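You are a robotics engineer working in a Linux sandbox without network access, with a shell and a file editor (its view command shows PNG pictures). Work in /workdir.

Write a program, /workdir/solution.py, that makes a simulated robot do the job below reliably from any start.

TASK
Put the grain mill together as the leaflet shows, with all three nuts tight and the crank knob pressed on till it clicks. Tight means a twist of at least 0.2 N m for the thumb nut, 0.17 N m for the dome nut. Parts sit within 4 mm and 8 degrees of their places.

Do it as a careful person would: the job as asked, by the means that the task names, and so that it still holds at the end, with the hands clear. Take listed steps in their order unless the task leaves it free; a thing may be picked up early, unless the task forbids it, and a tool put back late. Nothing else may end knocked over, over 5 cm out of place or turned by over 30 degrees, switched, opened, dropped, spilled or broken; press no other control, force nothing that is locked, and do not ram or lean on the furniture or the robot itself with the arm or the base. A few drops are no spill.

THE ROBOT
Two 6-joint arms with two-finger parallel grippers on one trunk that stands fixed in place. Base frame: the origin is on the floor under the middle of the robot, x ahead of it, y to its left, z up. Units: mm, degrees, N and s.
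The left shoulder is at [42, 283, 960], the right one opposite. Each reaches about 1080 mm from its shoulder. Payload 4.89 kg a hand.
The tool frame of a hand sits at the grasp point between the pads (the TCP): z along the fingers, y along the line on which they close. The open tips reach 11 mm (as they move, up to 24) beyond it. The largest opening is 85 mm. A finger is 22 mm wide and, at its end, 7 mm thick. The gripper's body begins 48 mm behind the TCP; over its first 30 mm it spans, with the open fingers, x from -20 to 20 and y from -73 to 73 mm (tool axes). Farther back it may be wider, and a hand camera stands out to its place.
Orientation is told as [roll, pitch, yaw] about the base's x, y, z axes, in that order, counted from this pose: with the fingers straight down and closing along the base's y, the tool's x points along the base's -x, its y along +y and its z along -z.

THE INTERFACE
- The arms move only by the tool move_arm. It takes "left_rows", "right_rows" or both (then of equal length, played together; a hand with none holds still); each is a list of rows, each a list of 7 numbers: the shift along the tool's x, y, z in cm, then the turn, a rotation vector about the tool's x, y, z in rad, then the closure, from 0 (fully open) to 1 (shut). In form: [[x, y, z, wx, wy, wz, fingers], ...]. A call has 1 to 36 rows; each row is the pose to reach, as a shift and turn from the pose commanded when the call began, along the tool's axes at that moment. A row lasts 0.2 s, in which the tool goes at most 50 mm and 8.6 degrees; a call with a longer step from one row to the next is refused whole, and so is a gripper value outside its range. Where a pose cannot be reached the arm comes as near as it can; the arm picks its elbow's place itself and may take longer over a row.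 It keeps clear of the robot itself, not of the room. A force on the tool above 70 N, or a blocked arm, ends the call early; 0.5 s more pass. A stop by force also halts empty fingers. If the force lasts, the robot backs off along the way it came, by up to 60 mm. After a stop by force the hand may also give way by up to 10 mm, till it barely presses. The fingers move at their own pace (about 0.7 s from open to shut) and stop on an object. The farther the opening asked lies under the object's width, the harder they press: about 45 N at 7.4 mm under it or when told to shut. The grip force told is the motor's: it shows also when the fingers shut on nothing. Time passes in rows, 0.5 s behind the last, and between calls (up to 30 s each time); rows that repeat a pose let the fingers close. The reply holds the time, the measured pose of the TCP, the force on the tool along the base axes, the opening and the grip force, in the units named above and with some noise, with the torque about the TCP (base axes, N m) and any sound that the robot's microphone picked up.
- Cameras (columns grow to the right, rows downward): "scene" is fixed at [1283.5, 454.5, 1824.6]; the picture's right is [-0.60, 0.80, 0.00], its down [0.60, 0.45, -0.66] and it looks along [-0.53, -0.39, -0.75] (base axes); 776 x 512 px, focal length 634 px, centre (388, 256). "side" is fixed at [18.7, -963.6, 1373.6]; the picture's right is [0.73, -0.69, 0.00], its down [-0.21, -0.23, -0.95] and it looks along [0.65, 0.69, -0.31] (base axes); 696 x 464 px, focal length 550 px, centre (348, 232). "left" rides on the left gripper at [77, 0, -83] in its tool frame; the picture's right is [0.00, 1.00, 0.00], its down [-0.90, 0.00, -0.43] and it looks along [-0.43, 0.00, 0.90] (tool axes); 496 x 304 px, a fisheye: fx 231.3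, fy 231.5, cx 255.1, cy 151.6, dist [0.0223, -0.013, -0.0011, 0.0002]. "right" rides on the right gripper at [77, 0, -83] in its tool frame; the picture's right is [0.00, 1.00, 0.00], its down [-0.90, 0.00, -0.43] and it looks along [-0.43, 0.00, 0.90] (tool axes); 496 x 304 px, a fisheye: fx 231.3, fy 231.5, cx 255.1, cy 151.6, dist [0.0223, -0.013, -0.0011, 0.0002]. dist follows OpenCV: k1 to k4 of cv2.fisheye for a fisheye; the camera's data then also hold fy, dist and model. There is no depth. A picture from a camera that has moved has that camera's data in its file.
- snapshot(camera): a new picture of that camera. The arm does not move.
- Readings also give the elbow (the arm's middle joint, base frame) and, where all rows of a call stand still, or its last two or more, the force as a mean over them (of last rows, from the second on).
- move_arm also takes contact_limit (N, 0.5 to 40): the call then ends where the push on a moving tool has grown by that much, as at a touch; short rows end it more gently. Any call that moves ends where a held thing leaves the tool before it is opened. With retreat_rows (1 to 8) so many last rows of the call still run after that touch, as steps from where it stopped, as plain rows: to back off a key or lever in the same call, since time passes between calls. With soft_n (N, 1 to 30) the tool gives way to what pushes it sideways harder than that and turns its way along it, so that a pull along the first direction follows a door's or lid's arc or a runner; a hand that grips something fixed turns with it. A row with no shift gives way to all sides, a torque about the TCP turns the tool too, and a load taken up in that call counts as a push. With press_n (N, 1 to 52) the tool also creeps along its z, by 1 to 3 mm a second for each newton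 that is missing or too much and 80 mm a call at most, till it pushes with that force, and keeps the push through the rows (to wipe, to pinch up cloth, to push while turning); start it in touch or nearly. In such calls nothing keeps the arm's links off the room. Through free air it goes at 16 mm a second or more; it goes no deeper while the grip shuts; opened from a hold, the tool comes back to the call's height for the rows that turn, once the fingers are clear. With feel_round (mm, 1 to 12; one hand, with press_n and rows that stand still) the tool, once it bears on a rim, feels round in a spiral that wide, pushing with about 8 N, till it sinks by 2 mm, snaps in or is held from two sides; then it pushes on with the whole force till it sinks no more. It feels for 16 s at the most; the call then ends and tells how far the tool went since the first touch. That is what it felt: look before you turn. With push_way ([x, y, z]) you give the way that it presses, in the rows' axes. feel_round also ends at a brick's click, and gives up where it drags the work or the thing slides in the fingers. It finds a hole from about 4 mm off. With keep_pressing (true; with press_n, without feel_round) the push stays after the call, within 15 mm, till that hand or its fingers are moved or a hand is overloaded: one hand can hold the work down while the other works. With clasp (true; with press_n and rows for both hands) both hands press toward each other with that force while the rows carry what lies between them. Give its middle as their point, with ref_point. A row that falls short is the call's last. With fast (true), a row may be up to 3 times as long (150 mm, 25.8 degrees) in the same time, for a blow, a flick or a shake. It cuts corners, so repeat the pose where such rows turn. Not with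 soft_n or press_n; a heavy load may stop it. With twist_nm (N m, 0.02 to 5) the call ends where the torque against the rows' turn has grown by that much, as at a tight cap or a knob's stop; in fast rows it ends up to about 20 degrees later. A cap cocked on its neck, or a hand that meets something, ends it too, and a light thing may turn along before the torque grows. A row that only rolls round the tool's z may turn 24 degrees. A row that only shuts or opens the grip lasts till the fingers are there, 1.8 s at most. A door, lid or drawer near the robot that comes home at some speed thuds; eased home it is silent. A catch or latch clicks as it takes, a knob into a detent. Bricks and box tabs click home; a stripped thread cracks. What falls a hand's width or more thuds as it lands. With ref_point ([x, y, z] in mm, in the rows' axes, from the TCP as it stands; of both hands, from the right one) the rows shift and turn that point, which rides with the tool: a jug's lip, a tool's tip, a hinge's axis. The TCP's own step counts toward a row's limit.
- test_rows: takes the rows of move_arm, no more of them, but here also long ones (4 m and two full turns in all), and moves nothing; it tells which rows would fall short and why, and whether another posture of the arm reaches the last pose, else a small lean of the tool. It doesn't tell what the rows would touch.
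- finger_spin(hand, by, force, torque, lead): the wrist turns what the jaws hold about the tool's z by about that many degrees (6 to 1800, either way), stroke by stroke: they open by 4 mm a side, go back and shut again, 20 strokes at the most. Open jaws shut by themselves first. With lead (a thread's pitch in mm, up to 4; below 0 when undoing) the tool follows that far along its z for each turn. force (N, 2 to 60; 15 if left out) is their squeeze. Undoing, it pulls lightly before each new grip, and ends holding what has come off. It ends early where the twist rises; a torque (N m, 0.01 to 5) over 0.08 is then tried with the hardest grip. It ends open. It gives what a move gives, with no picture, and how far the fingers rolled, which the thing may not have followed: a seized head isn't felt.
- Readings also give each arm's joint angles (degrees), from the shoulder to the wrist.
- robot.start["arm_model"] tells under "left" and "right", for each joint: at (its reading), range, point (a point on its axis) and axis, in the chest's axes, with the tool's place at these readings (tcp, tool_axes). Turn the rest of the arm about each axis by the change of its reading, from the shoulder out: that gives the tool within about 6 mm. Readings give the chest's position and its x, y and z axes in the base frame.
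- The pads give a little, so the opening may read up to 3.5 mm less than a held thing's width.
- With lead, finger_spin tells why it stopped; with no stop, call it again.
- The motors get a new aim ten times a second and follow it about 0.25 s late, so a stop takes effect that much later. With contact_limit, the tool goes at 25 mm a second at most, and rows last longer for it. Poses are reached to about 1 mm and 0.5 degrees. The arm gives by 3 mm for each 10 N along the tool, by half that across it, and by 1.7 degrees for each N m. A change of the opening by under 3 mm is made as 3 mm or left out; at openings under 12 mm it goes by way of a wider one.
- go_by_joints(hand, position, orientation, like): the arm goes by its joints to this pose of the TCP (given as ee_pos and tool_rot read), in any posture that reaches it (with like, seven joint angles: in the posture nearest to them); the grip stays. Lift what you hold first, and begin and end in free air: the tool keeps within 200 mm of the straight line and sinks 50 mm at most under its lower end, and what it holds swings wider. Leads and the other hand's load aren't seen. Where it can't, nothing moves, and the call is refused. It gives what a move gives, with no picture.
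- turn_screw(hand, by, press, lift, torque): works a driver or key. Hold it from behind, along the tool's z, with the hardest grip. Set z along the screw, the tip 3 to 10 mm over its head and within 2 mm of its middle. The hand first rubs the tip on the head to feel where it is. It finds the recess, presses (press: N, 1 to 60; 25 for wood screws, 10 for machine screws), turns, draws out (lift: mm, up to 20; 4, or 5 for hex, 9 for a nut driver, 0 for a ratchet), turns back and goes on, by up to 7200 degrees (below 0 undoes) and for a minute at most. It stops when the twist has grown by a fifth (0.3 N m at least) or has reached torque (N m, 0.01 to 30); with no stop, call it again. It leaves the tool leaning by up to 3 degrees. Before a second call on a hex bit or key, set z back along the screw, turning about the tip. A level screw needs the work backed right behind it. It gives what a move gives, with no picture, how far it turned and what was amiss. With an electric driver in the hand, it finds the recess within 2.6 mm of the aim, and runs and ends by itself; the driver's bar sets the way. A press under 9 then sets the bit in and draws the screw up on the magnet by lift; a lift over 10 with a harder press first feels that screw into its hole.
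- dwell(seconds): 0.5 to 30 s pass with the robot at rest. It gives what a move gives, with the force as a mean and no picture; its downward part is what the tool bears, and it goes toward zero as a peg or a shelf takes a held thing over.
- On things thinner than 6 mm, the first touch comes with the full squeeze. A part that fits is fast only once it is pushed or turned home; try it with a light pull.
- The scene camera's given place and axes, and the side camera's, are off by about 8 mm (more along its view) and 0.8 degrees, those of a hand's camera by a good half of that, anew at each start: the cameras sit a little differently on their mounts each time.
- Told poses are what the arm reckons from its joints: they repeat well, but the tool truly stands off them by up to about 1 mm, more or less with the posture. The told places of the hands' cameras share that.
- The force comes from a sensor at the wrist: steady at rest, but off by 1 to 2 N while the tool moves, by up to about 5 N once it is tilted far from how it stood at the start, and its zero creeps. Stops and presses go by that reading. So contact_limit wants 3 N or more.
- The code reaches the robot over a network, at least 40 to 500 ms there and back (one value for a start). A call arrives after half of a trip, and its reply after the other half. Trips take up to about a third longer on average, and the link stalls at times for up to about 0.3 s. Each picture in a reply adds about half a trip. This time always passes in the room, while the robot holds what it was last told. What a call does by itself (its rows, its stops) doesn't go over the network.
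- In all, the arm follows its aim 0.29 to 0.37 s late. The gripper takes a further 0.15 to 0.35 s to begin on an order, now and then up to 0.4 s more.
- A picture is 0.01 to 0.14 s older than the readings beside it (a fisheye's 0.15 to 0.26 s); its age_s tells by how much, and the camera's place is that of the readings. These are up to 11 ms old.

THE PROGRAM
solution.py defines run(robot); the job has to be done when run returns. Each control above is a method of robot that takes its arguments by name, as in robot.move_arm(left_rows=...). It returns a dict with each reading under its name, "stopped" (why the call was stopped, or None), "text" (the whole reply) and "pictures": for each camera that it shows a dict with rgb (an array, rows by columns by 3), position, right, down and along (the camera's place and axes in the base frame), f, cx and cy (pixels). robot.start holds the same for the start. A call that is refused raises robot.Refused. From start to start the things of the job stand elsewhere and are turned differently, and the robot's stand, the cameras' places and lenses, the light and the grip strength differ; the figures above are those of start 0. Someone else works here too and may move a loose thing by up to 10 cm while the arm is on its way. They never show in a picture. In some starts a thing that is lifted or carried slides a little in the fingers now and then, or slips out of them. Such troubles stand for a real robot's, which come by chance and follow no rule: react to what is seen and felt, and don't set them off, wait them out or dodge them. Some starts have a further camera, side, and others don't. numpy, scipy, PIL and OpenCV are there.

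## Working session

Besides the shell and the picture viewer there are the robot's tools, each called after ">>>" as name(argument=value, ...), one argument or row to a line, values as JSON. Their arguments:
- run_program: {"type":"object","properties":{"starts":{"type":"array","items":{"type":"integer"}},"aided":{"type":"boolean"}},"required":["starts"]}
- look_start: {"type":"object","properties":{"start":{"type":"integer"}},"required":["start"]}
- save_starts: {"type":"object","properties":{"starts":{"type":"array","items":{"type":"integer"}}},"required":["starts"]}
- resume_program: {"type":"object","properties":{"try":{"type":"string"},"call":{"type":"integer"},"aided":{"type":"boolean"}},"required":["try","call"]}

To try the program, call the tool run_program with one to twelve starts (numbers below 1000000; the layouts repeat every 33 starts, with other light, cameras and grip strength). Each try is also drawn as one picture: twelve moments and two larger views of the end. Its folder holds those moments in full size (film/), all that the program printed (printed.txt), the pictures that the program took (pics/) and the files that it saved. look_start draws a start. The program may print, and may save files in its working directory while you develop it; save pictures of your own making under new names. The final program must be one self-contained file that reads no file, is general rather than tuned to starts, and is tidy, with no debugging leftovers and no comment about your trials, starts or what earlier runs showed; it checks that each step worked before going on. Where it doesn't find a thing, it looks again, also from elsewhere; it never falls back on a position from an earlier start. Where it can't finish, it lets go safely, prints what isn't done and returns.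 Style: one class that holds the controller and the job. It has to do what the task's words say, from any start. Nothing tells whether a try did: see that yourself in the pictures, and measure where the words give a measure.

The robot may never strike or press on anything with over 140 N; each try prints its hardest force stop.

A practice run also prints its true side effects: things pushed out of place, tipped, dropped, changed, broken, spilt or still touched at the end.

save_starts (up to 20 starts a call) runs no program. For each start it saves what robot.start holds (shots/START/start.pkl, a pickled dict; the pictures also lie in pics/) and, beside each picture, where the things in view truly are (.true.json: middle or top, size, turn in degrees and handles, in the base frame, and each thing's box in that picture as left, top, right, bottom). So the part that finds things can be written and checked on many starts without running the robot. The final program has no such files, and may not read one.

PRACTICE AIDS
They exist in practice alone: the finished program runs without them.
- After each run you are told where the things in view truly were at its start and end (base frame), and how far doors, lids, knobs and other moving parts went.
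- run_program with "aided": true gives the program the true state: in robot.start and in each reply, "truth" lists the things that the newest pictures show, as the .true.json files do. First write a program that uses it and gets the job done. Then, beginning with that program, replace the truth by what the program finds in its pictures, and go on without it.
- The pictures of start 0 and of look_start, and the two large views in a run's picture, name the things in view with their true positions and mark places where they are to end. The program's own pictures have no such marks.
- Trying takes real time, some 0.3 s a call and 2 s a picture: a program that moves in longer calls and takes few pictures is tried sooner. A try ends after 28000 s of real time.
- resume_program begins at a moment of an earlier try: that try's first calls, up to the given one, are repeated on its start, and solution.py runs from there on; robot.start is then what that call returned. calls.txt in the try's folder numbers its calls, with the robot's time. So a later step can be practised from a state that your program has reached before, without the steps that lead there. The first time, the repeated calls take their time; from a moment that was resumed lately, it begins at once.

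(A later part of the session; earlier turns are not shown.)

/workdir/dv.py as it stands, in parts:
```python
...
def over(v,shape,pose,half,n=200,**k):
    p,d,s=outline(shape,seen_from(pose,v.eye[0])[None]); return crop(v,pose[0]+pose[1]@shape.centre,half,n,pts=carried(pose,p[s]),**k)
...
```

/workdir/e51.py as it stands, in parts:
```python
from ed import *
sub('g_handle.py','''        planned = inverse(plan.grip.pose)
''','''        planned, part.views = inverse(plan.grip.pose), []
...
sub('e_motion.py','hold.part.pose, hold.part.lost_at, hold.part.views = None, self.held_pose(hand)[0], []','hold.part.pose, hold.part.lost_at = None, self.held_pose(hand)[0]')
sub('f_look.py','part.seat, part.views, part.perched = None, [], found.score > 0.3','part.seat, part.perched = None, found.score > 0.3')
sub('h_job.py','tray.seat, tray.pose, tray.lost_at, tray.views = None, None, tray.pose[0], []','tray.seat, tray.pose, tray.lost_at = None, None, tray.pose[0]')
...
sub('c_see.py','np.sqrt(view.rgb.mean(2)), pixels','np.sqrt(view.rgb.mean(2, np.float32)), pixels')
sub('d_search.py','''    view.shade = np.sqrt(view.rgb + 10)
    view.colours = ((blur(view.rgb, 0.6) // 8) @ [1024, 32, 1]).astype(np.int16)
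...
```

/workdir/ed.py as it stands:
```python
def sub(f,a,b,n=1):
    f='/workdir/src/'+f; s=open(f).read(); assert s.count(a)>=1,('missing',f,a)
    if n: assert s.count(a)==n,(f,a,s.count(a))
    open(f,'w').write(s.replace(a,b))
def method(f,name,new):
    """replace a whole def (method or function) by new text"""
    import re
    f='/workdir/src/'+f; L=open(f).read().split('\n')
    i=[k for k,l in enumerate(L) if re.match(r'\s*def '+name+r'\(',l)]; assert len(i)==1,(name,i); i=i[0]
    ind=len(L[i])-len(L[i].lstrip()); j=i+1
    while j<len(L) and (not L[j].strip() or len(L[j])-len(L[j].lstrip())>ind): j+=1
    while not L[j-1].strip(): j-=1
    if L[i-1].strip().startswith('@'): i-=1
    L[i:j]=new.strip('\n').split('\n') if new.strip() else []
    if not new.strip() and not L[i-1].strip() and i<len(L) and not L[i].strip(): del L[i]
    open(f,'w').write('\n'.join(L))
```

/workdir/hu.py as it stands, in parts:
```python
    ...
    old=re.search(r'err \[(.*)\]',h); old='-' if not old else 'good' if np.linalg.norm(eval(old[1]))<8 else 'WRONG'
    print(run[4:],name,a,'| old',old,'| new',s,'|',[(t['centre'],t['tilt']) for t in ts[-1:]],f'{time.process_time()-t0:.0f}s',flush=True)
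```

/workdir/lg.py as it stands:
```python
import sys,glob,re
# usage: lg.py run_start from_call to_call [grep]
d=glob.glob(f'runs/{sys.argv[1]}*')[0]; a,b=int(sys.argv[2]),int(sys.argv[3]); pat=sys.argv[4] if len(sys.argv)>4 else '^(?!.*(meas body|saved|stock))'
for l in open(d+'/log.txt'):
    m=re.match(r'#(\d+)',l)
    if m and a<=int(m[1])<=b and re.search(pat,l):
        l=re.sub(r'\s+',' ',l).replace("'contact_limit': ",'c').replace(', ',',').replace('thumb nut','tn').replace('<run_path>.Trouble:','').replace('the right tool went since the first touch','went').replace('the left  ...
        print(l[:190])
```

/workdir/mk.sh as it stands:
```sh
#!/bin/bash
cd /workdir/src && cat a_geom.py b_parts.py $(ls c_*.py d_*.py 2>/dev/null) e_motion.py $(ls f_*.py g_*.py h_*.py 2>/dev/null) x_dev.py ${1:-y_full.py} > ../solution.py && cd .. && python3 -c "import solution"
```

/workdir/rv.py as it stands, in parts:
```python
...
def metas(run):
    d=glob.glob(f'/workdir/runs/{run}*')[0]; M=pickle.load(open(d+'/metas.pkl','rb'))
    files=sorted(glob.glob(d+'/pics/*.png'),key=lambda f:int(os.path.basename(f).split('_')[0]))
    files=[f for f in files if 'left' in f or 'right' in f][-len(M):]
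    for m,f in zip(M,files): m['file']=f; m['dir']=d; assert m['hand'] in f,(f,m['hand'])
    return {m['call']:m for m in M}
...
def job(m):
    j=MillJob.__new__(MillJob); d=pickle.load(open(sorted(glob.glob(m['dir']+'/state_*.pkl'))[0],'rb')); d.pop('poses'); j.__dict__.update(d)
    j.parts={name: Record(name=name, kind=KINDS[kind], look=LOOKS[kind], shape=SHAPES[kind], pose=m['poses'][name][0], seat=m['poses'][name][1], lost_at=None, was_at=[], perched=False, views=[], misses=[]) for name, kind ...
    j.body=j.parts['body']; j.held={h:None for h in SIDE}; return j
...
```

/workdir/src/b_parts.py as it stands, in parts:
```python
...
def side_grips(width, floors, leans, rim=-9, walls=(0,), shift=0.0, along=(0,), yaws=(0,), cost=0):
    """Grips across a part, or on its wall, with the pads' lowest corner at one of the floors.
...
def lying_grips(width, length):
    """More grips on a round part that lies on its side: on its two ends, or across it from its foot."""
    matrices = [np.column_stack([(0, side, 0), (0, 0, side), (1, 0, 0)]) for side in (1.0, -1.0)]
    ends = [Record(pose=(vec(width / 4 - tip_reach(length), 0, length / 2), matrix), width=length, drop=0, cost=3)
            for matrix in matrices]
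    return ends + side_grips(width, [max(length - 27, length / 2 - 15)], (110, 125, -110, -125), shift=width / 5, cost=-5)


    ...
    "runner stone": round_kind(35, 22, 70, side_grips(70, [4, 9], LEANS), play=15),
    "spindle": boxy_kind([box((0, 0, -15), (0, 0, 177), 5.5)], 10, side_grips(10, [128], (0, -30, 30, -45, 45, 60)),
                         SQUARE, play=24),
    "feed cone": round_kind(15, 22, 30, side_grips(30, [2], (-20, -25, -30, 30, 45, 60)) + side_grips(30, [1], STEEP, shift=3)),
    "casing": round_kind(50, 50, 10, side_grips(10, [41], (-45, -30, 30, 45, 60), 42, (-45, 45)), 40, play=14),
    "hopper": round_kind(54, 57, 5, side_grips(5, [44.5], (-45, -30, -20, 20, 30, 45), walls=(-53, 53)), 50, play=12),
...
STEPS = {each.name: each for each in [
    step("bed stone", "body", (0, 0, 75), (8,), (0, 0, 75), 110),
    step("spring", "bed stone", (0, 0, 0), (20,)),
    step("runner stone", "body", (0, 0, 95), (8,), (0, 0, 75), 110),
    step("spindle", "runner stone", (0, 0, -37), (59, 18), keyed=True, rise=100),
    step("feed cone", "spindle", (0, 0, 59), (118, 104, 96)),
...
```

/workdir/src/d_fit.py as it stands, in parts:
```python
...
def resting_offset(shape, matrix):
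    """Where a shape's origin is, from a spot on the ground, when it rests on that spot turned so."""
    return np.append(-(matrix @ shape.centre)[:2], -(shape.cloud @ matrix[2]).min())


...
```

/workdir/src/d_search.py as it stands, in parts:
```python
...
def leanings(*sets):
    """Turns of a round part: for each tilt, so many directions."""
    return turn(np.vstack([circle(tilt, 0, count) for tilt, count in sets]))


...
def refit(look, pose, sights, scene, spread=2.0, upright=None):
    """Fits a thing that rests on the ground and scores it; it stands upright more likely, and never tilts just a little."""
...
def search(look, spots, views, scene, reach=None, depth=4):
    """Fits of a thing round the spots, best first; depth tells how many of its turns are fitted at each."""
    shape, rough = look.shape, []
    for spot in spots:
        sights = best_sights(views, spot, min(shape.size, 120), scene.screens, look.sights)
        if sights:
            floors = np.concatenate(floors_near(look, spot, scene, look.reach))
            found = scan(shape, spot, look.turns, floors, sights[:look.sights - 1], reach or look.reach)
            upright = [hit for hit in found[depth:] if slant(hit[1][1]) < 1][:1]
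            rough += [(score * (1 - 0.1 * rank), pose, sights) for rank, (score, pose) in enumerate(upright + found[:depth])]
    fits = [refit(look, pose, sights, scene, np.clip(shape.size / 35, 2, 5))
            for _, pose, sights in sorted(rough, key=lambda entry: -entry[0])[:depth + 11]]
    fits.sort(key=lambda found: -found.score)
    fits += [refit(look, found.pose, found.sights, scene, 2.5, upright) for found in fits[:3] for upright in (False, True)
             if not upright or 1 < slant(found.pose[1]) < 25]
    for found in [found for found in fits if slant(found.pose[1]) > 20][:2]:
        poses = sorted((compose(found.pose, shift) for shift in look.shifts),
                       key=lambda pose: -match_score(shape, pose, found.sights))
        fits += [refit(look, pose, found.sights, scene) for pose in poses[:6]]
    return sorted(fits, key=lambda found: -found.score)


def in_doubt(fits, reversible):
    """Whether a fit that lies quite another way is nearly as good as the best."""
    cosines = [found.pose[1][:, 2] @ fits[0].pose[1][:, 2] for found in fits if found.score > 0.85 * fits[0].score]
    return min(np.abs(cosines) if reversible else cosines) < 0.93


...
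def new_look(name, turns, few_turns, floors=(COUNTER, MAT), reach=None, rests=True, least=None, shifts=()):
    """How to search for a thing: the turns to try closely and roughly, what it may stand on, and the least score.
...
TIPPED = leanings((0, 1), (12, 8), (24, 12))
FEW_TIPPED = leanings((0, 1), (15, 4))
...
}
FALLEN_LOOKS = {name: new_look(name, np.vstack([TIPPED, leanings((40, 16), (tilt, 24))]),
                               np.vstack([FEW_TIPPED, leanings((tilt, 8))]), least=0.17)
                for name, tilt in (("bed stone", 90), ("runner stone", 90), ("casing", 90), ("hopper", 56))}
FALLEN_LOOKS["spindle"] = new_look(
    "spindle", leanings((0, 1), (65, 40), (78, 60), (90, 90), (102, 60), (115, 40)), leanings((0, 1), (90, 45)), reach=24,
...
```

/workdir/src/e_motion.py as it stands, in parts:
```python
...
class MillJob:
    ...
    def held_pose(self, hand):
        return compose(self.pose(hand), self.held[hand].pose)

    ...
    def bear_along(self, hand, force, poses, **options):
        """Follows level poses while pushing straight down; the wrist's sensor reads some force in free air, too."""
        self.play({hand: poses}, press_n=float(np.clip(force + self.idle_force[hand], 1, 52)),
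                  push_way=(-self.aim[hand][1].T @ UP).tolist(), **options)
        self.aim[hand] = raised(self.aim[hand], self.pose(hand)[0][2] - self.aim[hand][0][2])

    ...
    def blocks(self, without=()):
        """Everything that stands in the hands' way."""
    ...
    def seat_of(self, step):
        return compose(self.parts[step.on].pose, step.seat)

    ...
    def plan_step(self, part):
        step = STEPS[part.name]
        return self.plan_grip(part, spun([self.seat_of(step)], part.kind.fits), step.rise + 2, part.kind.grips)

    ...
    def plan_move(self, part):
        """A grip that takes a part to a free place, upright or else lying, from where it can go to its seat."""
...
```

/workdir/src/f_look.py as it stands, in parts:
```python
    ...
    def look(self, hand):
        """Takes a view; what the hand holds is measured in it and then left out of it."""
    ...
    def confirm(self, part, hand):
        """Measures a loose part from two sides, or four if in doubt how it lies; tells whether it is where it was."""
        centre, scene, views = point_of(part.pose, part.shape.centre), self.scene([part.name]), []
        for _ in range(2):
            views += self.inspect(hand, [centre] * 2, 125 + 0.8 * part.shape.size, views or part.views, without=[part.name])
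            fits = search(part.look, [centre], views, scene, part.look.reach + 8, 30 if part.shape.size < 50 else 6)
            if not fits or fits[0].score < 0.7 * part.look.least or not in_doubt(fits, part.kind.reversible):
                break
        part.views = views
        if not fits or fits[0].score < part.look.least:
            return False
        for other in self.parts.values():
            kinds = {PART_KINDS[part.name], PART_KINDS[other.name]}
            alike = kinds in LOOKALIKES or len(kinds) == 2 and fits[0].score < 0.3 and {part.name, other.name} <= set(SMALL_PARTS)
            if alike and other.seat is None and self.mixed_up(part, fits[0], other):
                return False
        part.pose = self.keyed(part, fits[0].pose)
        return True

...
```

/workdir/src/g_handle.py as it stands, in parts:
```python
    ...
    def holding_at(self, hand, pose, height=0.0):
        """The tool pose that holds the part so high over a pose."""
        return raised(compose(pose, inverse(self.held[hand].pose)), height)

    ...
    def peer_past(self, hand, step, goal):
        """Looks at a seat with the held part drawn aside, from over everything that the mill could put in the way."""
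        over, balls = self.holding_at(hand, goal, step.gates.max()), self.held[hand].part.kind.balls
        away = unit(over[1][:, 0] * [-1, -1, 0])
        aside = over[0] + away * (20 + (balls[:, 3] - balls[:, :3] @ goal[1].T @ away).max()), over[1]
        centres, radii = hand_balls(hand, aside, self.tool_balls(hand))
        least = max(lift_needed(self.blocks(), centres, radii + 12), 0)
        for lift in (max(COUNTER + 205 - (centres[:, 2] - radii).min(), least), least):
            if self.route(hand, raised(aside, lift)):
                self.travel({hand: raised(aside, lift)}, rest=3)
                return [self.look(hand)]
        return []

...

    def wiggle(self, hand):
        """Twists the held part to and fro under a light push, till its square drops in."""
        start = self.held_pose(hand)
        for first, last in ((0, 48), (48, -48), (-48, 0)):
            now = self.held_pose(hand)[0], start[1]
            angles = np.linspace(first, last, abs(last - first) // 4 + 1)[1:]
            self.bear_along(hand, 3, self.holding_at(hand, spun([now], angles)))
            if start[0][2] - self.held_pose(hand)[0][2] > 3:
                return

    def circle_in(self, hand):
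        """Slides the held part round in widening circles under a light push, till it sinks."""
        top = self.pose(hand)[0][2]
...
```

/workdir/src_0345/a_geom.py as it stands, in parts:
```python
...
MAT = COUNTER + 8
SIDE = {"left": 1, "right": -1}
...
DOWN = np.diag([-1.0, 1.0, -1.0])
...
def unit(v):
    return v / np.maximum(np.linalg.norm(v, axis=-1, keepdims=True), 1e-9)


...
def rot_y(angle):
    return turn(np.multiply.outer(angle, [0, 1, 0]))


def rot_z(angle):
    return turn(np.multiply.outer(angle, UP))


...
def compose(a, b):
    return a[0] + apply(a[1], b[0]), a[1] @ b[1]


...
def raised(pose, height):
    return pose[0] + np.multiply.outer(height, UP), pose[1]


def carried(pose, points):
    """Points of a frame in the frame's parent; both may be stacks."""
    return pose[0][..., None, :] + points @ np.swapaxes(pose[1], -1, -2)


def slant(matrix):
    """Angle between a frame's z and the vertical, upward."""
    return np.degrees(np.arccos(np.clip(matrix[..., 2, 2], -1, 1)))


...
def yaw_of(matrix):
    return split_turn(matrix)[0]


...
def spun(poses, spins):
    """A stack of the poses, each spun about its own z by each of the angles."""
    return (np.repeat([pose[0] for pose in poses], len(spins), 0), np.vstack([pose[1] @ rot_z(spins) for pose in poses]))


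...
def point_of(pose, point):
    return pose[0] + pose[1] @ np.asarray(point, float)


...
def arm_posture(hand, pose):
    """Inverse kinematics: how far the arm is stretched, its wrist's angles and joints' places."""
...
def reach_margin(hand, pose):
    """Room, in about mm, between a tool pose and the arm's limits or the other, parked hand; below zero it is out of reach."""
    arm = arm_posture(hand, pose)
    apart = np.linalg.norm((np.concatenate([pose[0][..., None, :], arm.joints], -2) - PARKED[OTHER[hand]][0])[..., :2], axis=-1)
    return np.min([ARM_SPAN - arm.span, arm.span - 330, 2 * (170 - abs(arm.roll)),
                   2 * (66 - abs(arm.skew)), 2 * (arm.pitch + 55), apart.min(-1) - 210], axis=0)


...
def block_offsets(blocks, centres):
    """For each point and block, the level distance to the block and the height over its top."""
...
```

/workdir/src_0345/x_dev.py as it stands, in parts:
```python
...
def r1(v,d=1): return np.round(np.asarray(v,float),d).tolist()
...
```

View /workdir/v_f.png

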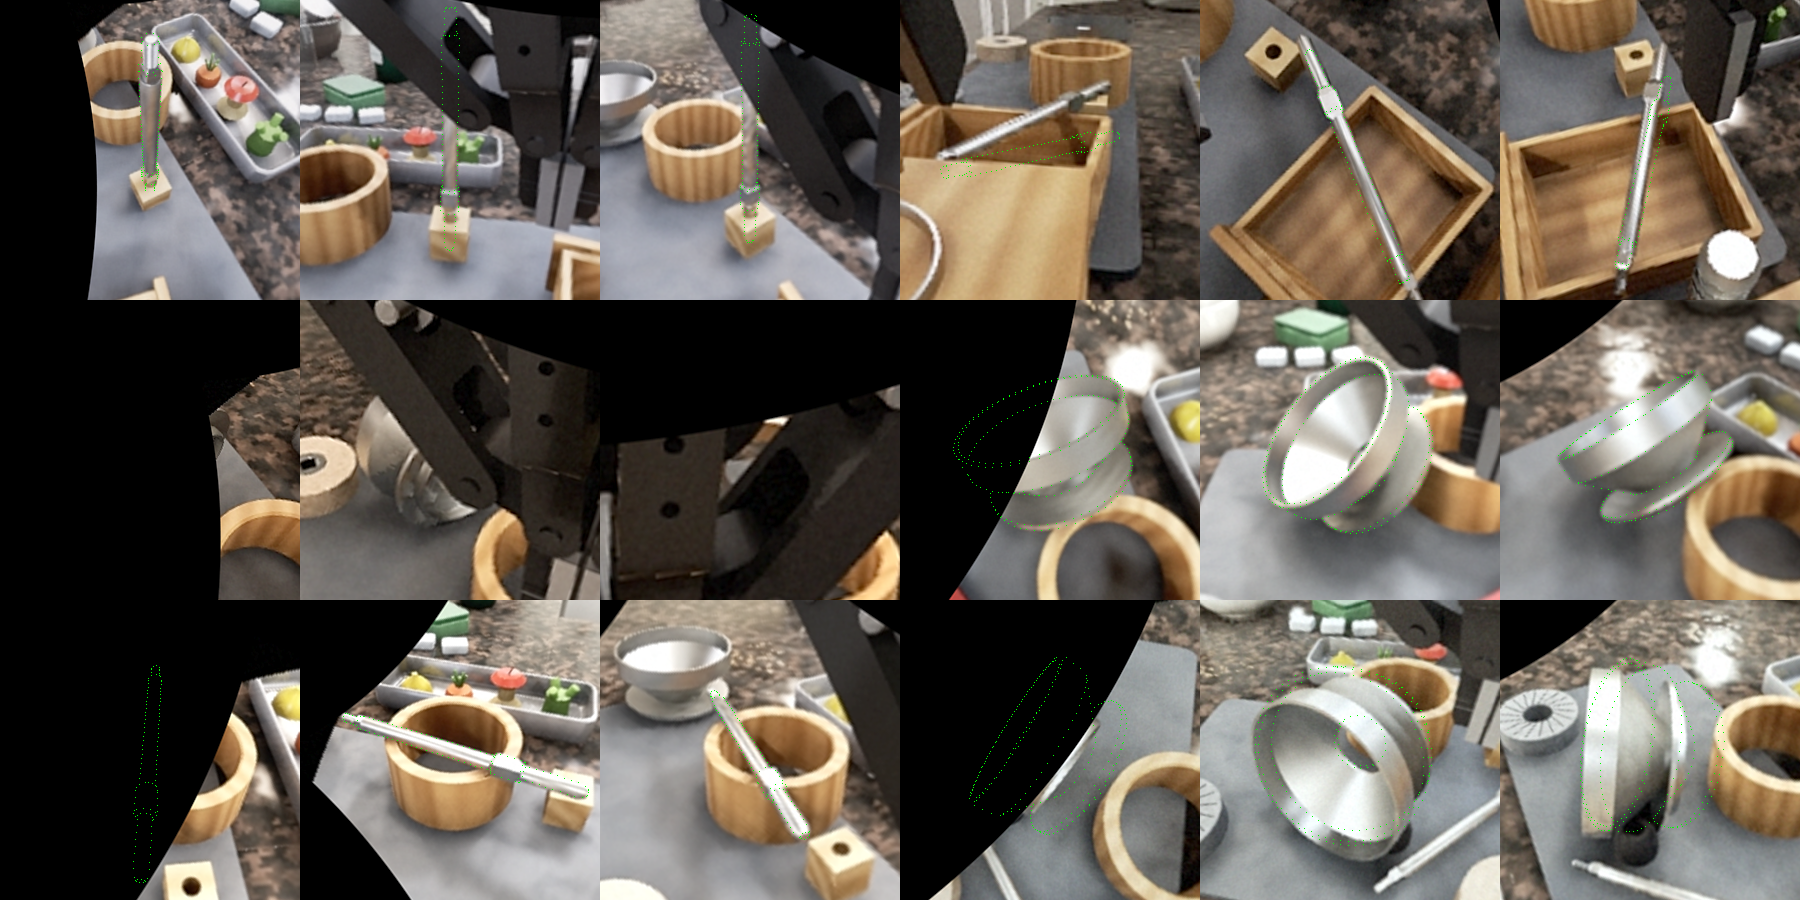

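```bash
cd /workdir; export OMP_NUM_THREADS=1; cat > e1.py <<'E'
from ed import *
sub('d_search.py','''            rough += [(score * (1 - 0.1 * rank), pose, sights) for rank, (score, pose) in enumerate(upright + found[:depth])]
    fits = [refit(look, pose, sights, scene, np.clip(shape.size / 35, 2, 5))
            for _, pose, sights in sorted(rough, key=lambda entry: -entry[0])[:depth + 11]]
''','''            rough += [(score * (1 - 0.1 * rank), rank, pose, sights)
                      for rank, (score, pose) in enumerate(upright + found[:depth])]
    fits = [refit(look, pose, sights, scene, np.clip(shape.size / 35, 2, 5))
            for k, (_, rank, pose, sights) in enumerate(sorted(rough, key=lambda entry: -entry[0])) if k < depth + 11 or rank < 2]
''')
sub('d_search.py','''FALLEN_LOOKS = {name: new_look(name, np.vstack([TIPPED, leanings((40, 16), (tilt, 24))]),
                               np.vstack([FEW_TIPPED, leanings((tilt, 8))]), least=0.17)
                for name, tilt in (("bed stone", 90), ("runner stone", 90), ("casing", 90), ("hopper", 56))}
''','''FALLEN_LOOKS = {name: new_look(name, np.vstack([TIPPED, leanings((40, 16), (57, 24), (tilt, 30))]),
                               np.vstack([FEW_TIPPED, leanings((50, 8), (tilt, 12))]), least=0.19)
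                for name, tilt in (("bed stone", 90), ("runner stone", 90), ("casing", 90), ("hopper", 84))}
''')
E
python e1.py && ./mk.sh; (python hu.py 0 2 'spindle|hopper|spring|thumb' > h0.txt & python hu.py 1 2 'spindle|hopper|spring|thumb' > h1.txt; wait); cat h0.txt h1.txt | sort -k2,2 > h.txt; grep -c "new good" h.txt; grep -v "new good" h.txt | grep -v knob; grep hopper h.txt; python lg.py 038_start204 116 212 | cut -c1-150 | head -50
```

```text
28
start207 first thumb nut 120 | old good | new WRONG [39.4, -58.6, 8.6] tilt 49/90 0.22 ax [0.8, -0.0, 0.7] | [([625.0, -392.0, 930.0], 0)] 3s
start223 first thumb nut 521 | old WRONG | new WRONG [106.4, 97.4, 5.1] tilt 68/0 0.27 ax [0.9, -0.0, 0.4] | [([630.0, -311.0, 930.0], 0)] 2s
start204 hopper 116 | old WRONG | new WRONG [148.4, -158.6, -11.0] tilt 43/83 0.19 ax [0.7, -0.0, 0.7] | [([762.0, 362.0, 975.0], 83)] 3s
start207 hopper 416 | old good | new WRONG [106.3, -96.8, -2.6] tilt 62/42 0.17 ax [0.9, 0.0, 0.5] | [([757.0, 370.0, 972.0], 42)] 3s
start204 second thumb nut 286 | old WRONG | new WRONG [22.7, -37.3, 4.4] tilt 102/43 0.27 ax [-0.1, 1.0, -0.2] | [([740.0, -389.0, 934.0], 43)] 2s
start204 spindle 44 | old WRONG | new WRONG [40.1, 74.1, -24.8] tilt 75/91 0.23 ax [-0.5, -0.8, 0.3] | [([782.0, 61.0, 969.0], 91)] 5s
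start213 spindle 57 | old WRONG | new WRONG [96.2, 8.7, -22.3] tilt 114/90 0.19 ax [0.3, 0.9, -0.4] | [([692.0, 239.0, 978.0], 90)] 6s
start210 spring 473 | old WRONG | new WRONG [-77.4, 136.0, 17.8] tilt 0/90 0.17 ax [-0.0, 0.0, 1.0] | [([705.0, -353.0, 935.0], 90)] 3s
start227 spring 467 | old WRONG | new WRONG [34.7, 197.5, -6.4] tilt 21/90 0.36 ax [-0.2, -0.3, 0.9] | [([728.0, -319.0, 935.0], 90)] 2s
start198 hopper 483 | old good | new good [0.7, -0.1, 0.1] tilt 0/0 0.56 ax [0.0, -0.0, 1.0] | [([795.0, 472.0, 951.0], 0)] 3s
start204 hopper 116 | old WRONG | new WRONG [148.4, -158.6, -11.0] tilt 43/83 0.19 ax [0.7, -0.0, 0.7] | [([762.0, 362.0, 975.0], 83)] 3s
start207 hopper 416 | old good | new WRONG [106.3, -96.8, -2.6] tilt 62/42 0.17 ax [0.9, 0.0, 0.5] | [([757.0, 370.0, 972.0], 42)] 3s
start210 hopper 284 | old good | new good [0.7, -0.4, 0.7] tilt 0/0 0.52 ax [-0.0, -0.0, 1.0] | [([621.0, 420.0, 951.0], 0)] 3s
start213 hopper 162 | old good | new good [0.8, 0.0, 0.1] tilt 0/0 0.58 ax [0.0, -0.0, 1.0] | [([706.0, 401.0, 951.0], 0)] 4s
start218 hopper 482 | old good | new good [-0.2, -0.2, -0.0] tilt 0/0 0.48 ax [0.0, 0.0, 1.0] | [([696.0, 520.0, 951.0], 0)] 3s
start223 hopper 314 | old WRONG | new good [-0.1, 0.0, 0.5] tilt 83/83 0.49 ax [-0.9, 0.4, 0.1] | [([677.0, 378.0, 975.0], 83)] 3s
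start227 hopper 58 | old good | new good [0.1, -0.4, -0.8] tilt 0/0 0.50 ax [0.0, -0.0, 1.0] | [([707.0, 445.0, 951.0], 0)] 3s
#116 t348 DROP hopper row 3 from [792.0,385.0,924.0] lost at [772.0,135.0,1060.0] 
#116 t348 !!!! CLEAR NoneType: None 
#123 t365 HUNT hopper 0 err [148.7,-145.3,-6.8] tilt 57/83 yaw 1/-154 
#127 t380 confirm hopper True 2 0.24 err [151.2,-131.1,-8.8] tilt 44/83 yaw -0/-154 
#127 t380 plan plan_step NONE 
#131 t389 confirm casing True 2 0.65 err [-0.3,-0.0,-0.4] tilt 0/0 yaw -0/-90 
#133 t395 plan plan_move left -2.6 cost 2.0 play 14 tilt 30 drop 2.5 err [-0.2,0.1,0.8] tilt 0/0 yaw 0/-90 
#134 t398 l {c8} [-418.9,46.1,93.4] F [0.2,0.6,1.7] Mz -0.01 op 24.0 0.1 q -3 STOP 8 (left) 
#134 t398 !!!! CLEAR  the grip on the casing missed 
#139 t410 confirm hopper True 2 0.19 err [174.3,-121.9,-6.8] tilt 57/83 yaw -0/167 
#139 t410 plan plan_step NONE 
#143 t420 confirm casing True 2 0.65 err [-0.5,-0.7,0.0] tilt 0/0 yaw -0/-90 
#145 t425 plan plan_move left -2.7 cost 2.0 play 14 tilt 30 drop 2.5 err [-0.5,-0.6,0.9] tilt 0/0 yaw -0/-90 
#146 t429 l {c8} [-338.6,22.3,76.4] F [0.4,0.1,0.4] Mz 0.02 op 24.0 0.0 q -24 
#149 t433 gauge [0.2,-0.1,0.2] [-0.2,-1.0,0.1] 0.59 err [1.2,-0.3,0.8] tilt 1/0 yaw -28/-90 
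#151 t444 l {c5} [-407.3,-0.4,8.5] F [0.6,-0.2,1.4] Mz 0.04 op 10.0 24.7 q -29 STOP 24 (left) 
#156 t453 confirm hopper True 2 0.22 err [178.7,-145.2,-11.2] tilt 44/83 yaw 0/167 
#156 t453 plan plan_step NONE 
#160 t462 confirm hopper True 2 0.22 err [174.3,-114.0,-6.2] tilt 55/83 yaw -0/167 
#160 t462 plan plan_step NONE 
#164 t472 confirm hopper True 2 0.19 err [173.4,-133.5,-9.7] tilt 42/83 yaw -0/167 
#164 t472 plan plan_step NONE 
#168 t480 confirm hopper True 2 0.21 err [174.4,-105.6,-5.8] tilt 57/83 yaw -0/167 
#168 t480 plan plan_step NONE 
#172 t489 confirm hopper False 2 0.15 err [174.4,-105.6,-5.8] tilt 57/83 yaw -0/167 
#178 t502 HUNT hopper 0 err [247.2,-87.0,-5.5] tilt 60/83 yaw -2/167 
#183 t521 confirm hopper False 2 0.11 err [247.2,-87.0,-5.5] tilt 60/83 yaw -2/167 
#193 t541 HUNT hopper 1 err [173.4,-164.5,-11.2] tilt 40/83 yaw -1/167 
#197 t557 confirm hopper True 2 0.25 err [172.2,-148.5,-9.9] tilt 41/83 yaw -0/167 
#197 t557 plan plan_step NONE 
#201 t564 confirm hopper False 2 0.13 err [172.2,-148.5,-9.9] tilt 41/83 yaw -0/167 
#207 t576 HUNT hopper 0 err [170.0,-75.4,-12.0] tilt 40/83 yaw 0/167 
#211 t588 confirm hopper True 2 0.19 err [172.6,-103.5,-7.3] tilt 54/83 yaw -0/167 
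#211 t588 plan plan_step NONE 
#211 t588 !!!! CLEAR  there is no room to grip the hopper 
#212 t592 RESULT hopper FAIL 95 there is no room to grip the hopper [([738.0,374.0,975.0],83)] 
#212 t592 == test bushing 
```

```bash
cd /workdir; cat > cs.py <<'E'
import re,glob,collections,numpy as np,sys
S=collections.defaultdict(lambda:([],[],[]))
for f in [f for p in sys.argv[1:] for f in glob.glob(f'runs/{p}*/log.txt')]:
    for l in open(f):
        m=re.search(r'confirm (.*) (True|False) (\d) ([\d.]+) err (\[.*\]) tilt (\d+)/(\d+)',l)
        if m and m[2]=='True':
            n=m[1].replace('first ','').replace('second ',''); e=np.linalg.norm(eval(m[5])); t=int(m[7])
            S[n][2 if e>7 or abs(int(m[6])-t)>30 and n not in('spring','collar') else int(t>10)].append(float(m[4]))
for n,(a,b,c) in S.items(): print(f'{n:13} upright',len(a),np.percentile(a,[0,5,50]).round(2),'| tipped',len(b),np.percentile(b,[0,20,50]).round(2) if b else '','| false',sorted(c)[::-1][:14])
E
python cs.py 036 037 038
```

```text
bed stone     upright 37 [0.34 0.39 0.5 ] | tipped 2 [0.53 0.54 0.55] | false []
spring        upright 34 [0.33 0.35 0.42] | tipped 7 [0.21 0.29 0.31] | false [0.33, 0.31, 0.31, 0.31, 0.31, 0.29, 0.28, 0.23, 0.23, 0.21, 0.19]
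runner stone  upright 32 [0.46 0.49 0.57] | tipped 5 [0.5  0.52 0.55] | false [0.56, 0.21, 0.19]
spindle       upright 34 [0.15 0.22 0.29] | tipped 0  | false [0.25, 0.19, 0.18, 0.18, 0.17, 0.16, 0.15, 0.15, 0.13, 0.12, 0.1]
feed cone     upright 31 [0.27 0.29 0.44] | tipped 10 [0.33 0.38 0.39] | false []
casing        upright 40 [0.47 0.57 0.64] | tipped 0  | false []
hopper        upright 33 [0.43 0.46 0.51] | tipped 4 [0.43 0.45 0.49] | false [0.25, 0.24, 0.24, 0.24, 0.23, 0.23, 0.23, 0.23, 0.22, 0.22, 0.22, 0.21, 0.21, 0.2]
bridge        upright 36 [0.43 0.46 0.56] | tipped 0  | false []
thumb nut     upright 55 [0.41 0.45 0.52] | tipped 30 [0.31 0.39 0.44] | false [0.4]
bushing       upright 37 [0.35 0.39 0.55] | tipped 11 [0.28 0.33 0.37] | false []
collar        upright 36 [0.42 0.52 0.62] | tipped 2 [0.48 0.49 0.5 ] | false []
crank         upright 35 [0.31 0.44 0.55] | tipped 1 [0.48 0.48 0.48] | false [0.46, 0.45, 0.44, 0.42, 0.4, 0.37, 0.36, 0.36, 0.35, 0.35, 0.33, 0.33, 0.32, 0.3]
dome nut      upright 37 [0.29 0.33 0.4 ] | tipped 2 [0.33 0.35 0.39] | false [0.44, 0.38, 0.35, 0.34, 0.31, 0.29, 0.26]
tray          upright 36 [0.4  0.44 0.52] | tipped 0  | false []
```

```bash
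cd /workdir; export OMP_NUM_THREADS=1; cat > e1.py <<'E'
from ed import *
sub('d_search.py','(tilt, 12))]), least=0.19)','(tilt, 12))]), least=0.29)')
sub('b_parts.py','''side_grips(10, [128], (0, -30, 30, -45, 45, 60)),
                         SQUARE, play=24),''','''side_grips(10, [128], (0, -30, 30, -45, 45, 60))
                         + [grip for lean, shift in ((90, 7), (75, 9.5), (60, 11), (105, 9.5), (-60, 11))
                            for grip in side_grips(10, [85, 110, 128, 62], [lean], shift=shift, cost=12 - lean / 6)],
                         SQUARE, play=24),''')
sub('b_parts.py','''    """More grips on a round part that lies on its side: on its two ends, or across it from its foot."""''',
'''    """More grips on a round part that lies on its side or stands on its head: on its two ends, or across it from its foot."""''')
sub('b_parts.py','''    return ends + side_grips(width, [max(length - 27, length / 2 - 15)], (110, 125, -110, -125), shift=width / 5, cost=-5)''',
'''    return (ends + side_grips(width, [max(length - 27, length / 2 - 15)], (110, 125, -110, -125), shift=width / 5, cost=-5)
            + side_grips(width, [length - 31.5], (135, -135, 150, -150), -99, shift=16 - width / 2, cost=-9))''')
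sub('g_handle.py','away = unit(over[1][:, 0] * [-1, -1, 0])','away = unit(over[1] @ (1, 0, 0.3) * [-1, -1, 0])')
method('g_handle.py','wiggle','''
    def wiggle(self, hand):
        """Twists the held part to and fro under a light push, as far as the hand has room, till its square drops in."""
        start, angles = self.held_pose(hand), np.arange(-48, 49, 4)
        room = self.room(hand, self.holding_at(hand, spun([start], angles)), [self.held[hand].width], self.blocks(["spindle"]))
        low, high = angles[(room < 0) & (angles < 0)].max(initial=-52) + 4, angles[(room < 0) & (angles > 0)].min(initial=52) - 4
        for first, last in ((0, high), (high, low), (low, 0)):
            now = self.held_pose(hand)[0], start[1]
            self.bear_along(hand, 3, self.holding_at(hand, spun([now], np.linspace(first, last, abs(last - first) // 4 + 1))))
            if start[0][2] - self.held_pose(hand)[0][2] > 3:
                return
''')
sub('f_look.py','''            if not fits or fits[0].score < 0.7 * part.look.least or not in_doubt(fits, part.kind.reversible):
                break''','''            if not fits or fits[0].score < 0.7 * part.look.least:
                break
            if not in_doubt(fits, part.kind.reversible) and not part.look.shifts:
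                break''')
E
python e1.py && ./mk.sh; cat > pt.py <<'E'
"""planner on random fallen poses: pt.py name tilt n"""
from rv import *
name,tilt,n=sys.argv[1].replace('_',' '),float(sys.argv[2]),int(sys.argv[3]); rng=np.random.default_rng(1)
runs=sorted(os.path.basename(d) for d in glob.glob('runs/037_*')); MM={r:metas(r) for r in runs if os.path.exists(f'runs/{r}/metas.pkl')}; res=[]
while len(res)<n:
    r=rng.choice(list(MM)); ms=[m for m in MM[r].values() if m['held'] and m['held'][0]==name]
    if not ms: continue
    j=job(ms[0]); part=j.parts[name]; o=part.pose[0].copy(); j.leeway=0
    matrix=rot_z(rng.uniform(0,360))@rot_y(tilt); spot=o+np.append(rng.normal(0,45,2),0); spot[2]=MAT
    if name=='spindle': spot[:2]=o[:2]+matrix[:2,2]*rng.uniform(60,110)
    bl=j.blocks([name]); pose=spot+resting_offset(part.shape,matrix),matrix; aside,above=block_offsets(bl,carried(pose,part.shape.cloud)); sunk=above[aside<0].min()
    if sunk<-1 and name!='spindle' or sunk<-60: continue
    part.pose=raised(pose,-sunk); t0=time.process_time(); p=j.plan_step(part); how='step'
    if not p: p=j.plan_move(part); how='move'
    s=f'{how} {p.hand} {p.score:.1f} play {p.play} take {slant(compose(p.start,p.grip.pose)[1]@DOWN):.0f} put {slant(compose(p.goal,p.grip.pose)[1]@DOWN):.0f} at {r1(p.grip.pose[0],0)} goal tilt {slant(p.goal[1]):.0f}' if p else 'NONE'
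    res.append(how if p else 'none'); print(r,r1(point_of(part.pose,part.shape.centre),0),r1(matrix[:,2]),s,f'{time.process_time()-t0:.0f}s',flush=True)
print(name,tilt,{k:res.count(k) for k in set(res)})
E
python pt.py spindle 90 24 > h0.txt & python pt.py bushing 180 12 > h1.txt; wait; cat h0.txt h1.txt
```

```text
037_start172 [795.0, 229.0, 930.0] [1.0, -0.3, 0.0] NONE 0s
037_start172 [646.0, 293.0, 930.0] [-0.9, 0.5, 0.0] step left -24.6 play 24 take 30 put 60 at [23.0, 0.0, 150.0] goal tilt 0 0s
037_start145 [813.0, 206.0, 929.0] [0.0, -1.0, 0.0] step left -24.5 play 24 take 30 put 60 at [23.0, 0.0, 132.0] goal tilt 0 0s
037_start145 [785.0, 381.0, 978.0] [-0.3, 0.9, 0.0] step left -21.4 play 24 take 30 put 60 at [23.0, 0.0, 107.0] goal tilt 0 0s
037_start189 [706.0, 307.0, 980.0] [-0.1, 1.0, 0.0] step left -27.5 play 24 take 30 put 60 at [23.0, 0.0, 150.0] goal tilt 0 0s
037_start160 [905.0, 298.0, 931.0] [1.0, -0.1, 0.0] NONE 0s
037_start189 [761.0, 300.0, 930.0] [0.5, 0.8, 0.0] NONE 0s
037_start162 [824.0, 198.0, 930.0] [0.2, -1.0, 0.0] step left -41.7 play 24 take 30 put 60 at [-23.0, 0.0, 107.0] goal tilt 0 0s
037_start177 [610.0, 230.0, 929.0] [-1.0, 0.3, 0.0] step right -18.2 play 24 take 15 put 75 at [23.0, 0.0, 102.0] goal tilt 0 0s
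037_start172 [652.0, 205.0, 970.0] [-0.8, -0.6, 0.0] step right -23.2 play 24 take 30 put 60 at [23.0, 0.0, 107.0] goal tilt 0 0s
037_start177 [711.0, 110.0, 929.0] [0.0, -1.0, 0.0] step right -15.5 play 24 take 15 put 75 at [23.0, 0.0, 102.0] goal tilt 0 0s
037_start172 [739.0, 185.0, 930.0] [0.2, -1.0, 0.0] NONE 0s
037_start172 [775.0, 186.0, 930.0] [0.6, -0.8, 0.0] NONE 0s
037_start145 [797.0, 400.0, 983.0] [-0.2, 1.0, 0.0] step left -18.5 play 24 take 30 put 60 at [23.0, 0.0, 132.0] goal tilt 0 0s
037_start169 [737.0, 308.0, 980.0] [-0.2, 1.0, 0.0] step left -35.3 play 24 take 30 put 60 at [-23.0, 0.0, 107.0] goal tilt 0 0s
037_start185 [808.0, 307.0, 926.0] [1.0, -0.2, 0.0] NONE 0s
037_start185 [616.0, 274.0, 929.0] [-0.8, -0.5, 0.0] step left -21.6 play 24 take 30 put 60 at [23.0, 0.0, 132.0] goal tilt 0 0s
037_start169 [791.0, 146.0, 930.0] [0.5, -0.9, 0.0] NONE 0s
037_start177 [734.0, 303.0, 979.0] [0.2, 1.0, 0.0] step left -34.9 play 24 take 30 put 60 at [-23.0, 0.0, 107.0] goal tilt 0 0s
037_start177 [758.0, 286.0, 979.0] [0.5, 0.9, 0.0] NONE 0s
037_start177 [645.0, 254.0, 929.0] [-0.8, 0.6, 0.0] step left -27.9 play 24 take 30 put 60 at [23.0, 0.0, 150.0] goal tilt 0 0s
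037_start160 [894.0, 368.0, 931.0] [0.8, 0.6, 0.0] NONE 0s
037_start172 [632.0, 294.0, 930.0] [-0.9, 0.4, 0.0] step left -28.0 play 24 take 30 put 60 at [23.0, 0.0, 150.0] goal tilt 0 0s
037_start174 [712.0, 289.0, 981.0] [-0.5, 0.8, 0.0] step left -5.7 play 24 take 45 put 45 at [-10.0, 0.0, 153.0] goal tilt 0 0s
spindle 90.0 {'step': 15, 'none': 9}
037_start172 [556.0, -331.0, 932.0] [0.0, -0.0, -1.0] move right -15.7 play 14 take 30 put 60 at [11.0, 0.0, -9.0] goal tilt 90 1s
037_start172 [561.0, -297.0, 932.0] [-0.0, 0.0, -1.0] move right -15.6 play 14 take 30 put 60 at [11.0, 0.0, -9.0] goal tilt 90 1s
037_start169 [696.0, -380.0, 932.0] [-0.0, -0.0, -1.0] move right -15.6 play 14 take 30 put 60 at [11.0, 0.0, -9.0] goal tilt 90 1s
037_start185 [735.0, -188.0, 933.0] [-0.0, 0.0, -1.0] move right -16.7 play 14 take 30 put 60 at [11.0, 0.0, -9.0] goal tilt 90 1s
037_start172 [543.0, -286.0, 932.0] [-0.0, 0.0, -1.0] move left -12.6 play 14 take 30 put 60 at [11.0, 0.0, -9.0] goal tilt 90 1s
037_start189 [653.0, -278.0, 932.0] [-0.0, 0.0, -1.0] move right -16.1 play 14 take 30 put 60 at [11.0, 0.0, -9.0] goal tilt 90 1s
037_start160 [724.0, -337.0, 924.0] [-0.0, 0.0, -1.0] move right -17.2 play 14 take 45 put 45 at [14.0, 0.0, -6.0] goal tilt 90 1s
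037_start145 [822.0, -168.0, 932.0] [-0.0, -0.0, -1.0] move right -17.3 play 14 take 30 put 60 at [11.0, 0.0, -9.0] goal tilt 90 1s
037_start169 [775.0, -352.0, 932.0] [0.0, -0.0, -1.0] move right -15.7 play 14 take 30 put 60 at [11.0, 0.0, -9.0] goal tilt 90 1s
037_start174 [767.0, -353.0, 932.0] [0.0, 0.0, -1.0] move right -16.7 play 14 take 30 put 60 at [11.0, 0.0, -9.0] goal tilt 90 1s
037_start169 [628.0, -412.0, 932.0] [-0.0, -0.0, -1.0] move right -15.7 play 14 take 30 put 60 at [11.0, 0.0, -9.0] goal tilt 90 1s
037_start177 [591.0, -292.0, 931.0] [0.0, -0.0, -1.0] move right -17.3 play 14 take 45 put 45 at [14.0, 0.0, -6.0] goal tilt 90 1s
bushing 180.0 {'move': 12}
```

```bash
cd /workdir; export OMP_NUM_THREADS=1; cat > t1.py <<'E'
from rv import *
for r in ('037_start172','037_start189','037_start169'):
    ms=[m for m in metas(r).values() if m['held'] and m['held'][0]=='spindle']; j=job(ms[0]); part=j.parts['spindle']; step=STEPS['spindle']; j.leeway=0
    goals=spun([j.seat_of(step)],SQUARE); print(r,r1(j.body.pose[0]),r1(yaw_of(j.body.pose[1])),r1(yaw_of(goals[1][0])))
    for lean,shift in ((90,7),(75,9.5),(60,11),(-60,11),(-75,9.5)):
      for fl in (85,128):
        g=side_grips(10,[fl],[lean],shift=shift)[0]; P=compose(goals,g.pose)
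        for h in SIDE:
            a=arm_posture(h,P); print(lean,fl,h[0],'reach',r1(np.minimum(reach_margin(h,P),reach_margin(h,raised(P,102))),0),'room',r1(j.room(h,P,(10,18),j.blocks(['spindle'])),0),'skew',r1(a.skew,0),'pitch',r1(a.pitch,0),'roll',r1(a.roll,0),'span',r1(a.span,0))
    break
E
python t1.py
```

```text
037_start172 [639.2, -20.1, 915.0] -90.0 -35.4
90 85 l reach [-217.0, -70.0, -20.0, -70.0] room [8.0, -26.0, -4.0, -9.0] skew [6.0, -62.0, -14.0, 78.0] pitch [-90.0, -90.0, 90.0, -90.0] roll [-0.0, -0.0, -180.0, -0.0] span [1003.0, 782.0, 446.0, 798.0]
90 85 r reach [-70.0, -183.0, -29.0, -20.0] room [8.0, -26.0, -13.0, -9.0] skew [44.0, -23.0, -80.0, 48.0] pitch [-90.0, -90.0, 90.0, 90.0] roll [-0.0, -0.0, -180.0, -180.0] span [846.0, 968.0, 648.0, 446.0]
90 128 l reach [-231.0, -70.0, -20.0, -70.0] room [8.0, -9.0, 8.0, -9.0] skew [6.0, -62.0, -14.0, 78.0] pitch [-90.0, -90.0, 90.0, -90.0] roll [-0.0, -0.0, -180.0, -0.0] span [1013.0, 795.0, 448.0, 810.0]
90 128 r reach [-81.0, -198.0, -29.0, -20.0] room [8.0, -9.0, -8.0, -9.0] skew [44.0, -23.0, -80.0, 48.0] pitch [-90.0, -90.0, 90.0, 90.0] roll [-0.0, -0.0, -180.0, -180.0] span [858.0, 979.0, 651.0, 449.0]
75 85 l reach [-209.0, -10.0, -13.0, -11.0] room [8.0, -10.0, 8.0, -10.0] skew [6.0, -59.0, -13.0, 71.0] pitch [-75.0, -60.0, 75.0, -36.0] roll [2.0, -26.0, -176.0, 53.0] span [987.0, 750.0, 433.0, 726.0]
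75 85 r reach [-54.0, -174.0, -12.0, 11.0] room [8.0, -10.0, 8.0, -10.0] skew [42.0, -22.0, -72.0, 45.0] pitch [-70.0, -74.0, 33.0, 69.0] roll [14.0, -6.0, -125.0, 164.0] span [827.0, 952.0, 578.0, 424.0]
75 128 l reach [-225.0, -10.0, -13.0, -11.0] room [12.0, -1.0, 12.0, -1.0] skew [6.0, -59.0, -13.0, 71.0] pitch [-75.0, -60.0, 75.0, -36.0] roll [2.0, -26.0, -176.0, 53.0] span [1000.0, 766.0, 443.0, 741.0]
75 128 r reach [-74.0, -191.0, -12.0, 11.0] room [12.0, -1.0, 12.0, -1.0] skew [42.0, -22.0, -72.0, 45.0] pitch [-70.0, -74.0, 33.0, 69.0] roll [14.0, -6.0, -125.0, 164.0] span [842.0, 965.0, 589.0, 434.0]
60 85 l reach [-185.0, 30.0, -7.0, 15.0] room [6.0, -10.0, 6.0, -10.0] skew [6.0, -51.0, -11.0, 59.0] pitch [-60.0, -37.0, 59.0, -16.0] roll [3.0, -45.0, -173.0, 72.0] span [958.0, 731.0, 453.0, 715.0]
60 85 r reach [-38.0, -151.0, 16.0, 33.0] room [6.0, -10.0, 6.0, -10.0] skew [38.0, -20.0, -58.0, 38.0] pitch [-51.0, -58.0, 20.0, 51.0] roll [27.0, -12.0, -114.0, 153.0] span [804.0, 922.0, 591.0, 442.0]
60 128 l reach [-205.0, 11.0, -7.0, 15.0] room [18.0, 11.0, 18.0, 11.0] skew [6.0, -51.0, -11.0, 59.0] pitch [-60.0, -37.0, 59.0, -16.0] roll [3.0, -45.0, -173.0, 72.0] span [973.0, 749.0, 470.0, 732.0]
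60 128 r reach [-60.0, -171.0, 16.0, 33.0] room [18.0, 11.0, 18.0, 11.0] skew [38.0, -20.0, -58.0, 38.0] pitch [-51.0, -58.0, 20.0, 51.0] roll [27.0, -12.0, -114.0, 153.0] span [822.0, 938.0, 608.0, 459.0]
-60 85 l reach [110.0, 15.0, -185.0, 30.0] room [6.0, -10.0, 6.0, -10.0] skew [-11.0, 59.0, 6.0, -51.0] pitch [59.0, -16.0, -60.0, -37.0] roll [7.0, -108.0, -177.0, 135.0] span [453.0, 715.0, 958.0, 731.0]
-60 85 r reach [16.0, 57.0, -38.0, -151.0] room [6.0, -10.0, 6.0, -10.0] skew [-58.0, 38.0, 38.0, -20.0] pitch [20.0, 51.0, -51.0, -58.0] roll [66.0, -27.0, -153.0, 168.0] span [591.0, 442.0, 804.0, 922.0]
-60 128 l reach [110.0, 15.0, -205.0, 11.0] room [18.0, 11.0, 18.0, 11.0] skew [-11.0, 59.0, 6.0, -51.0] pitch [59.0, -16.0, -60.0, -37.0] roll [7.0, -108.0, -177.0, 135.0] span [470.0, 732.0, 973.0, 749.0]
-60 128 r reach [16.0, 57.0, -60.0, -171.0] room [18.0, 11.0, 18.0, 11.0] skew [-58.0, 38.0, 38.0, -20.0] pitch [20.0, 51.0, -51.0, -58.0] roll [66.0, -27.0, -153.0, 168.0] span [608.0, 459.0, 822.0, 938.0]
-75 85 l reach [103.0, -11.0, -209.0, -10.0] room [8.0, -10.0, 8.0, -10.0] skew [-13.0, 71.0, 6.0, -59.0] pitch [75.0, -36.0, -75.0, -60.0] roll [4.0, -127.0, -178.0, 154.0] span [433.0, 726.0, 987.0, 750.0]
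-75 85 r reach [-12.0, 42.0, -54.0, -174.0] room [8.0, -10.0, 8.0, -10.0] skew [-72.0, 45.0, 42.0, -22.0] pitch [33.0, 69.0, -70.0, -74.0] roll [55.0, -16.0, -166.0, 174.0] span [578.0, 424.0, 827.0, 952.0]
-75 128 l reach [106.0, -11.0, -225.0, -10.0] room [12.0, -1.0, 12.0, -1.0] skew [-13.0, 71.0, 6.0, -59.0] pitch [75.0, -36.0, -75.0, -60.0] roll [4.0, -127.0, -178.0, 154.0] span [443.0, 741.0, 1000.0, 766.0]
-75 128 r reach [-12.0, 42.0, -74.0, -191.0] room [12.0, -1.0, 12.0, -1.0] skew [-72.0, 45.0, 42.0, -22.0] pitch [33.0, 69.0, -70.0, -74.0] roll [55.0, -16.0, -166.0, 174.0] span [589.0, 434.0, 842.0, 965.0]
```

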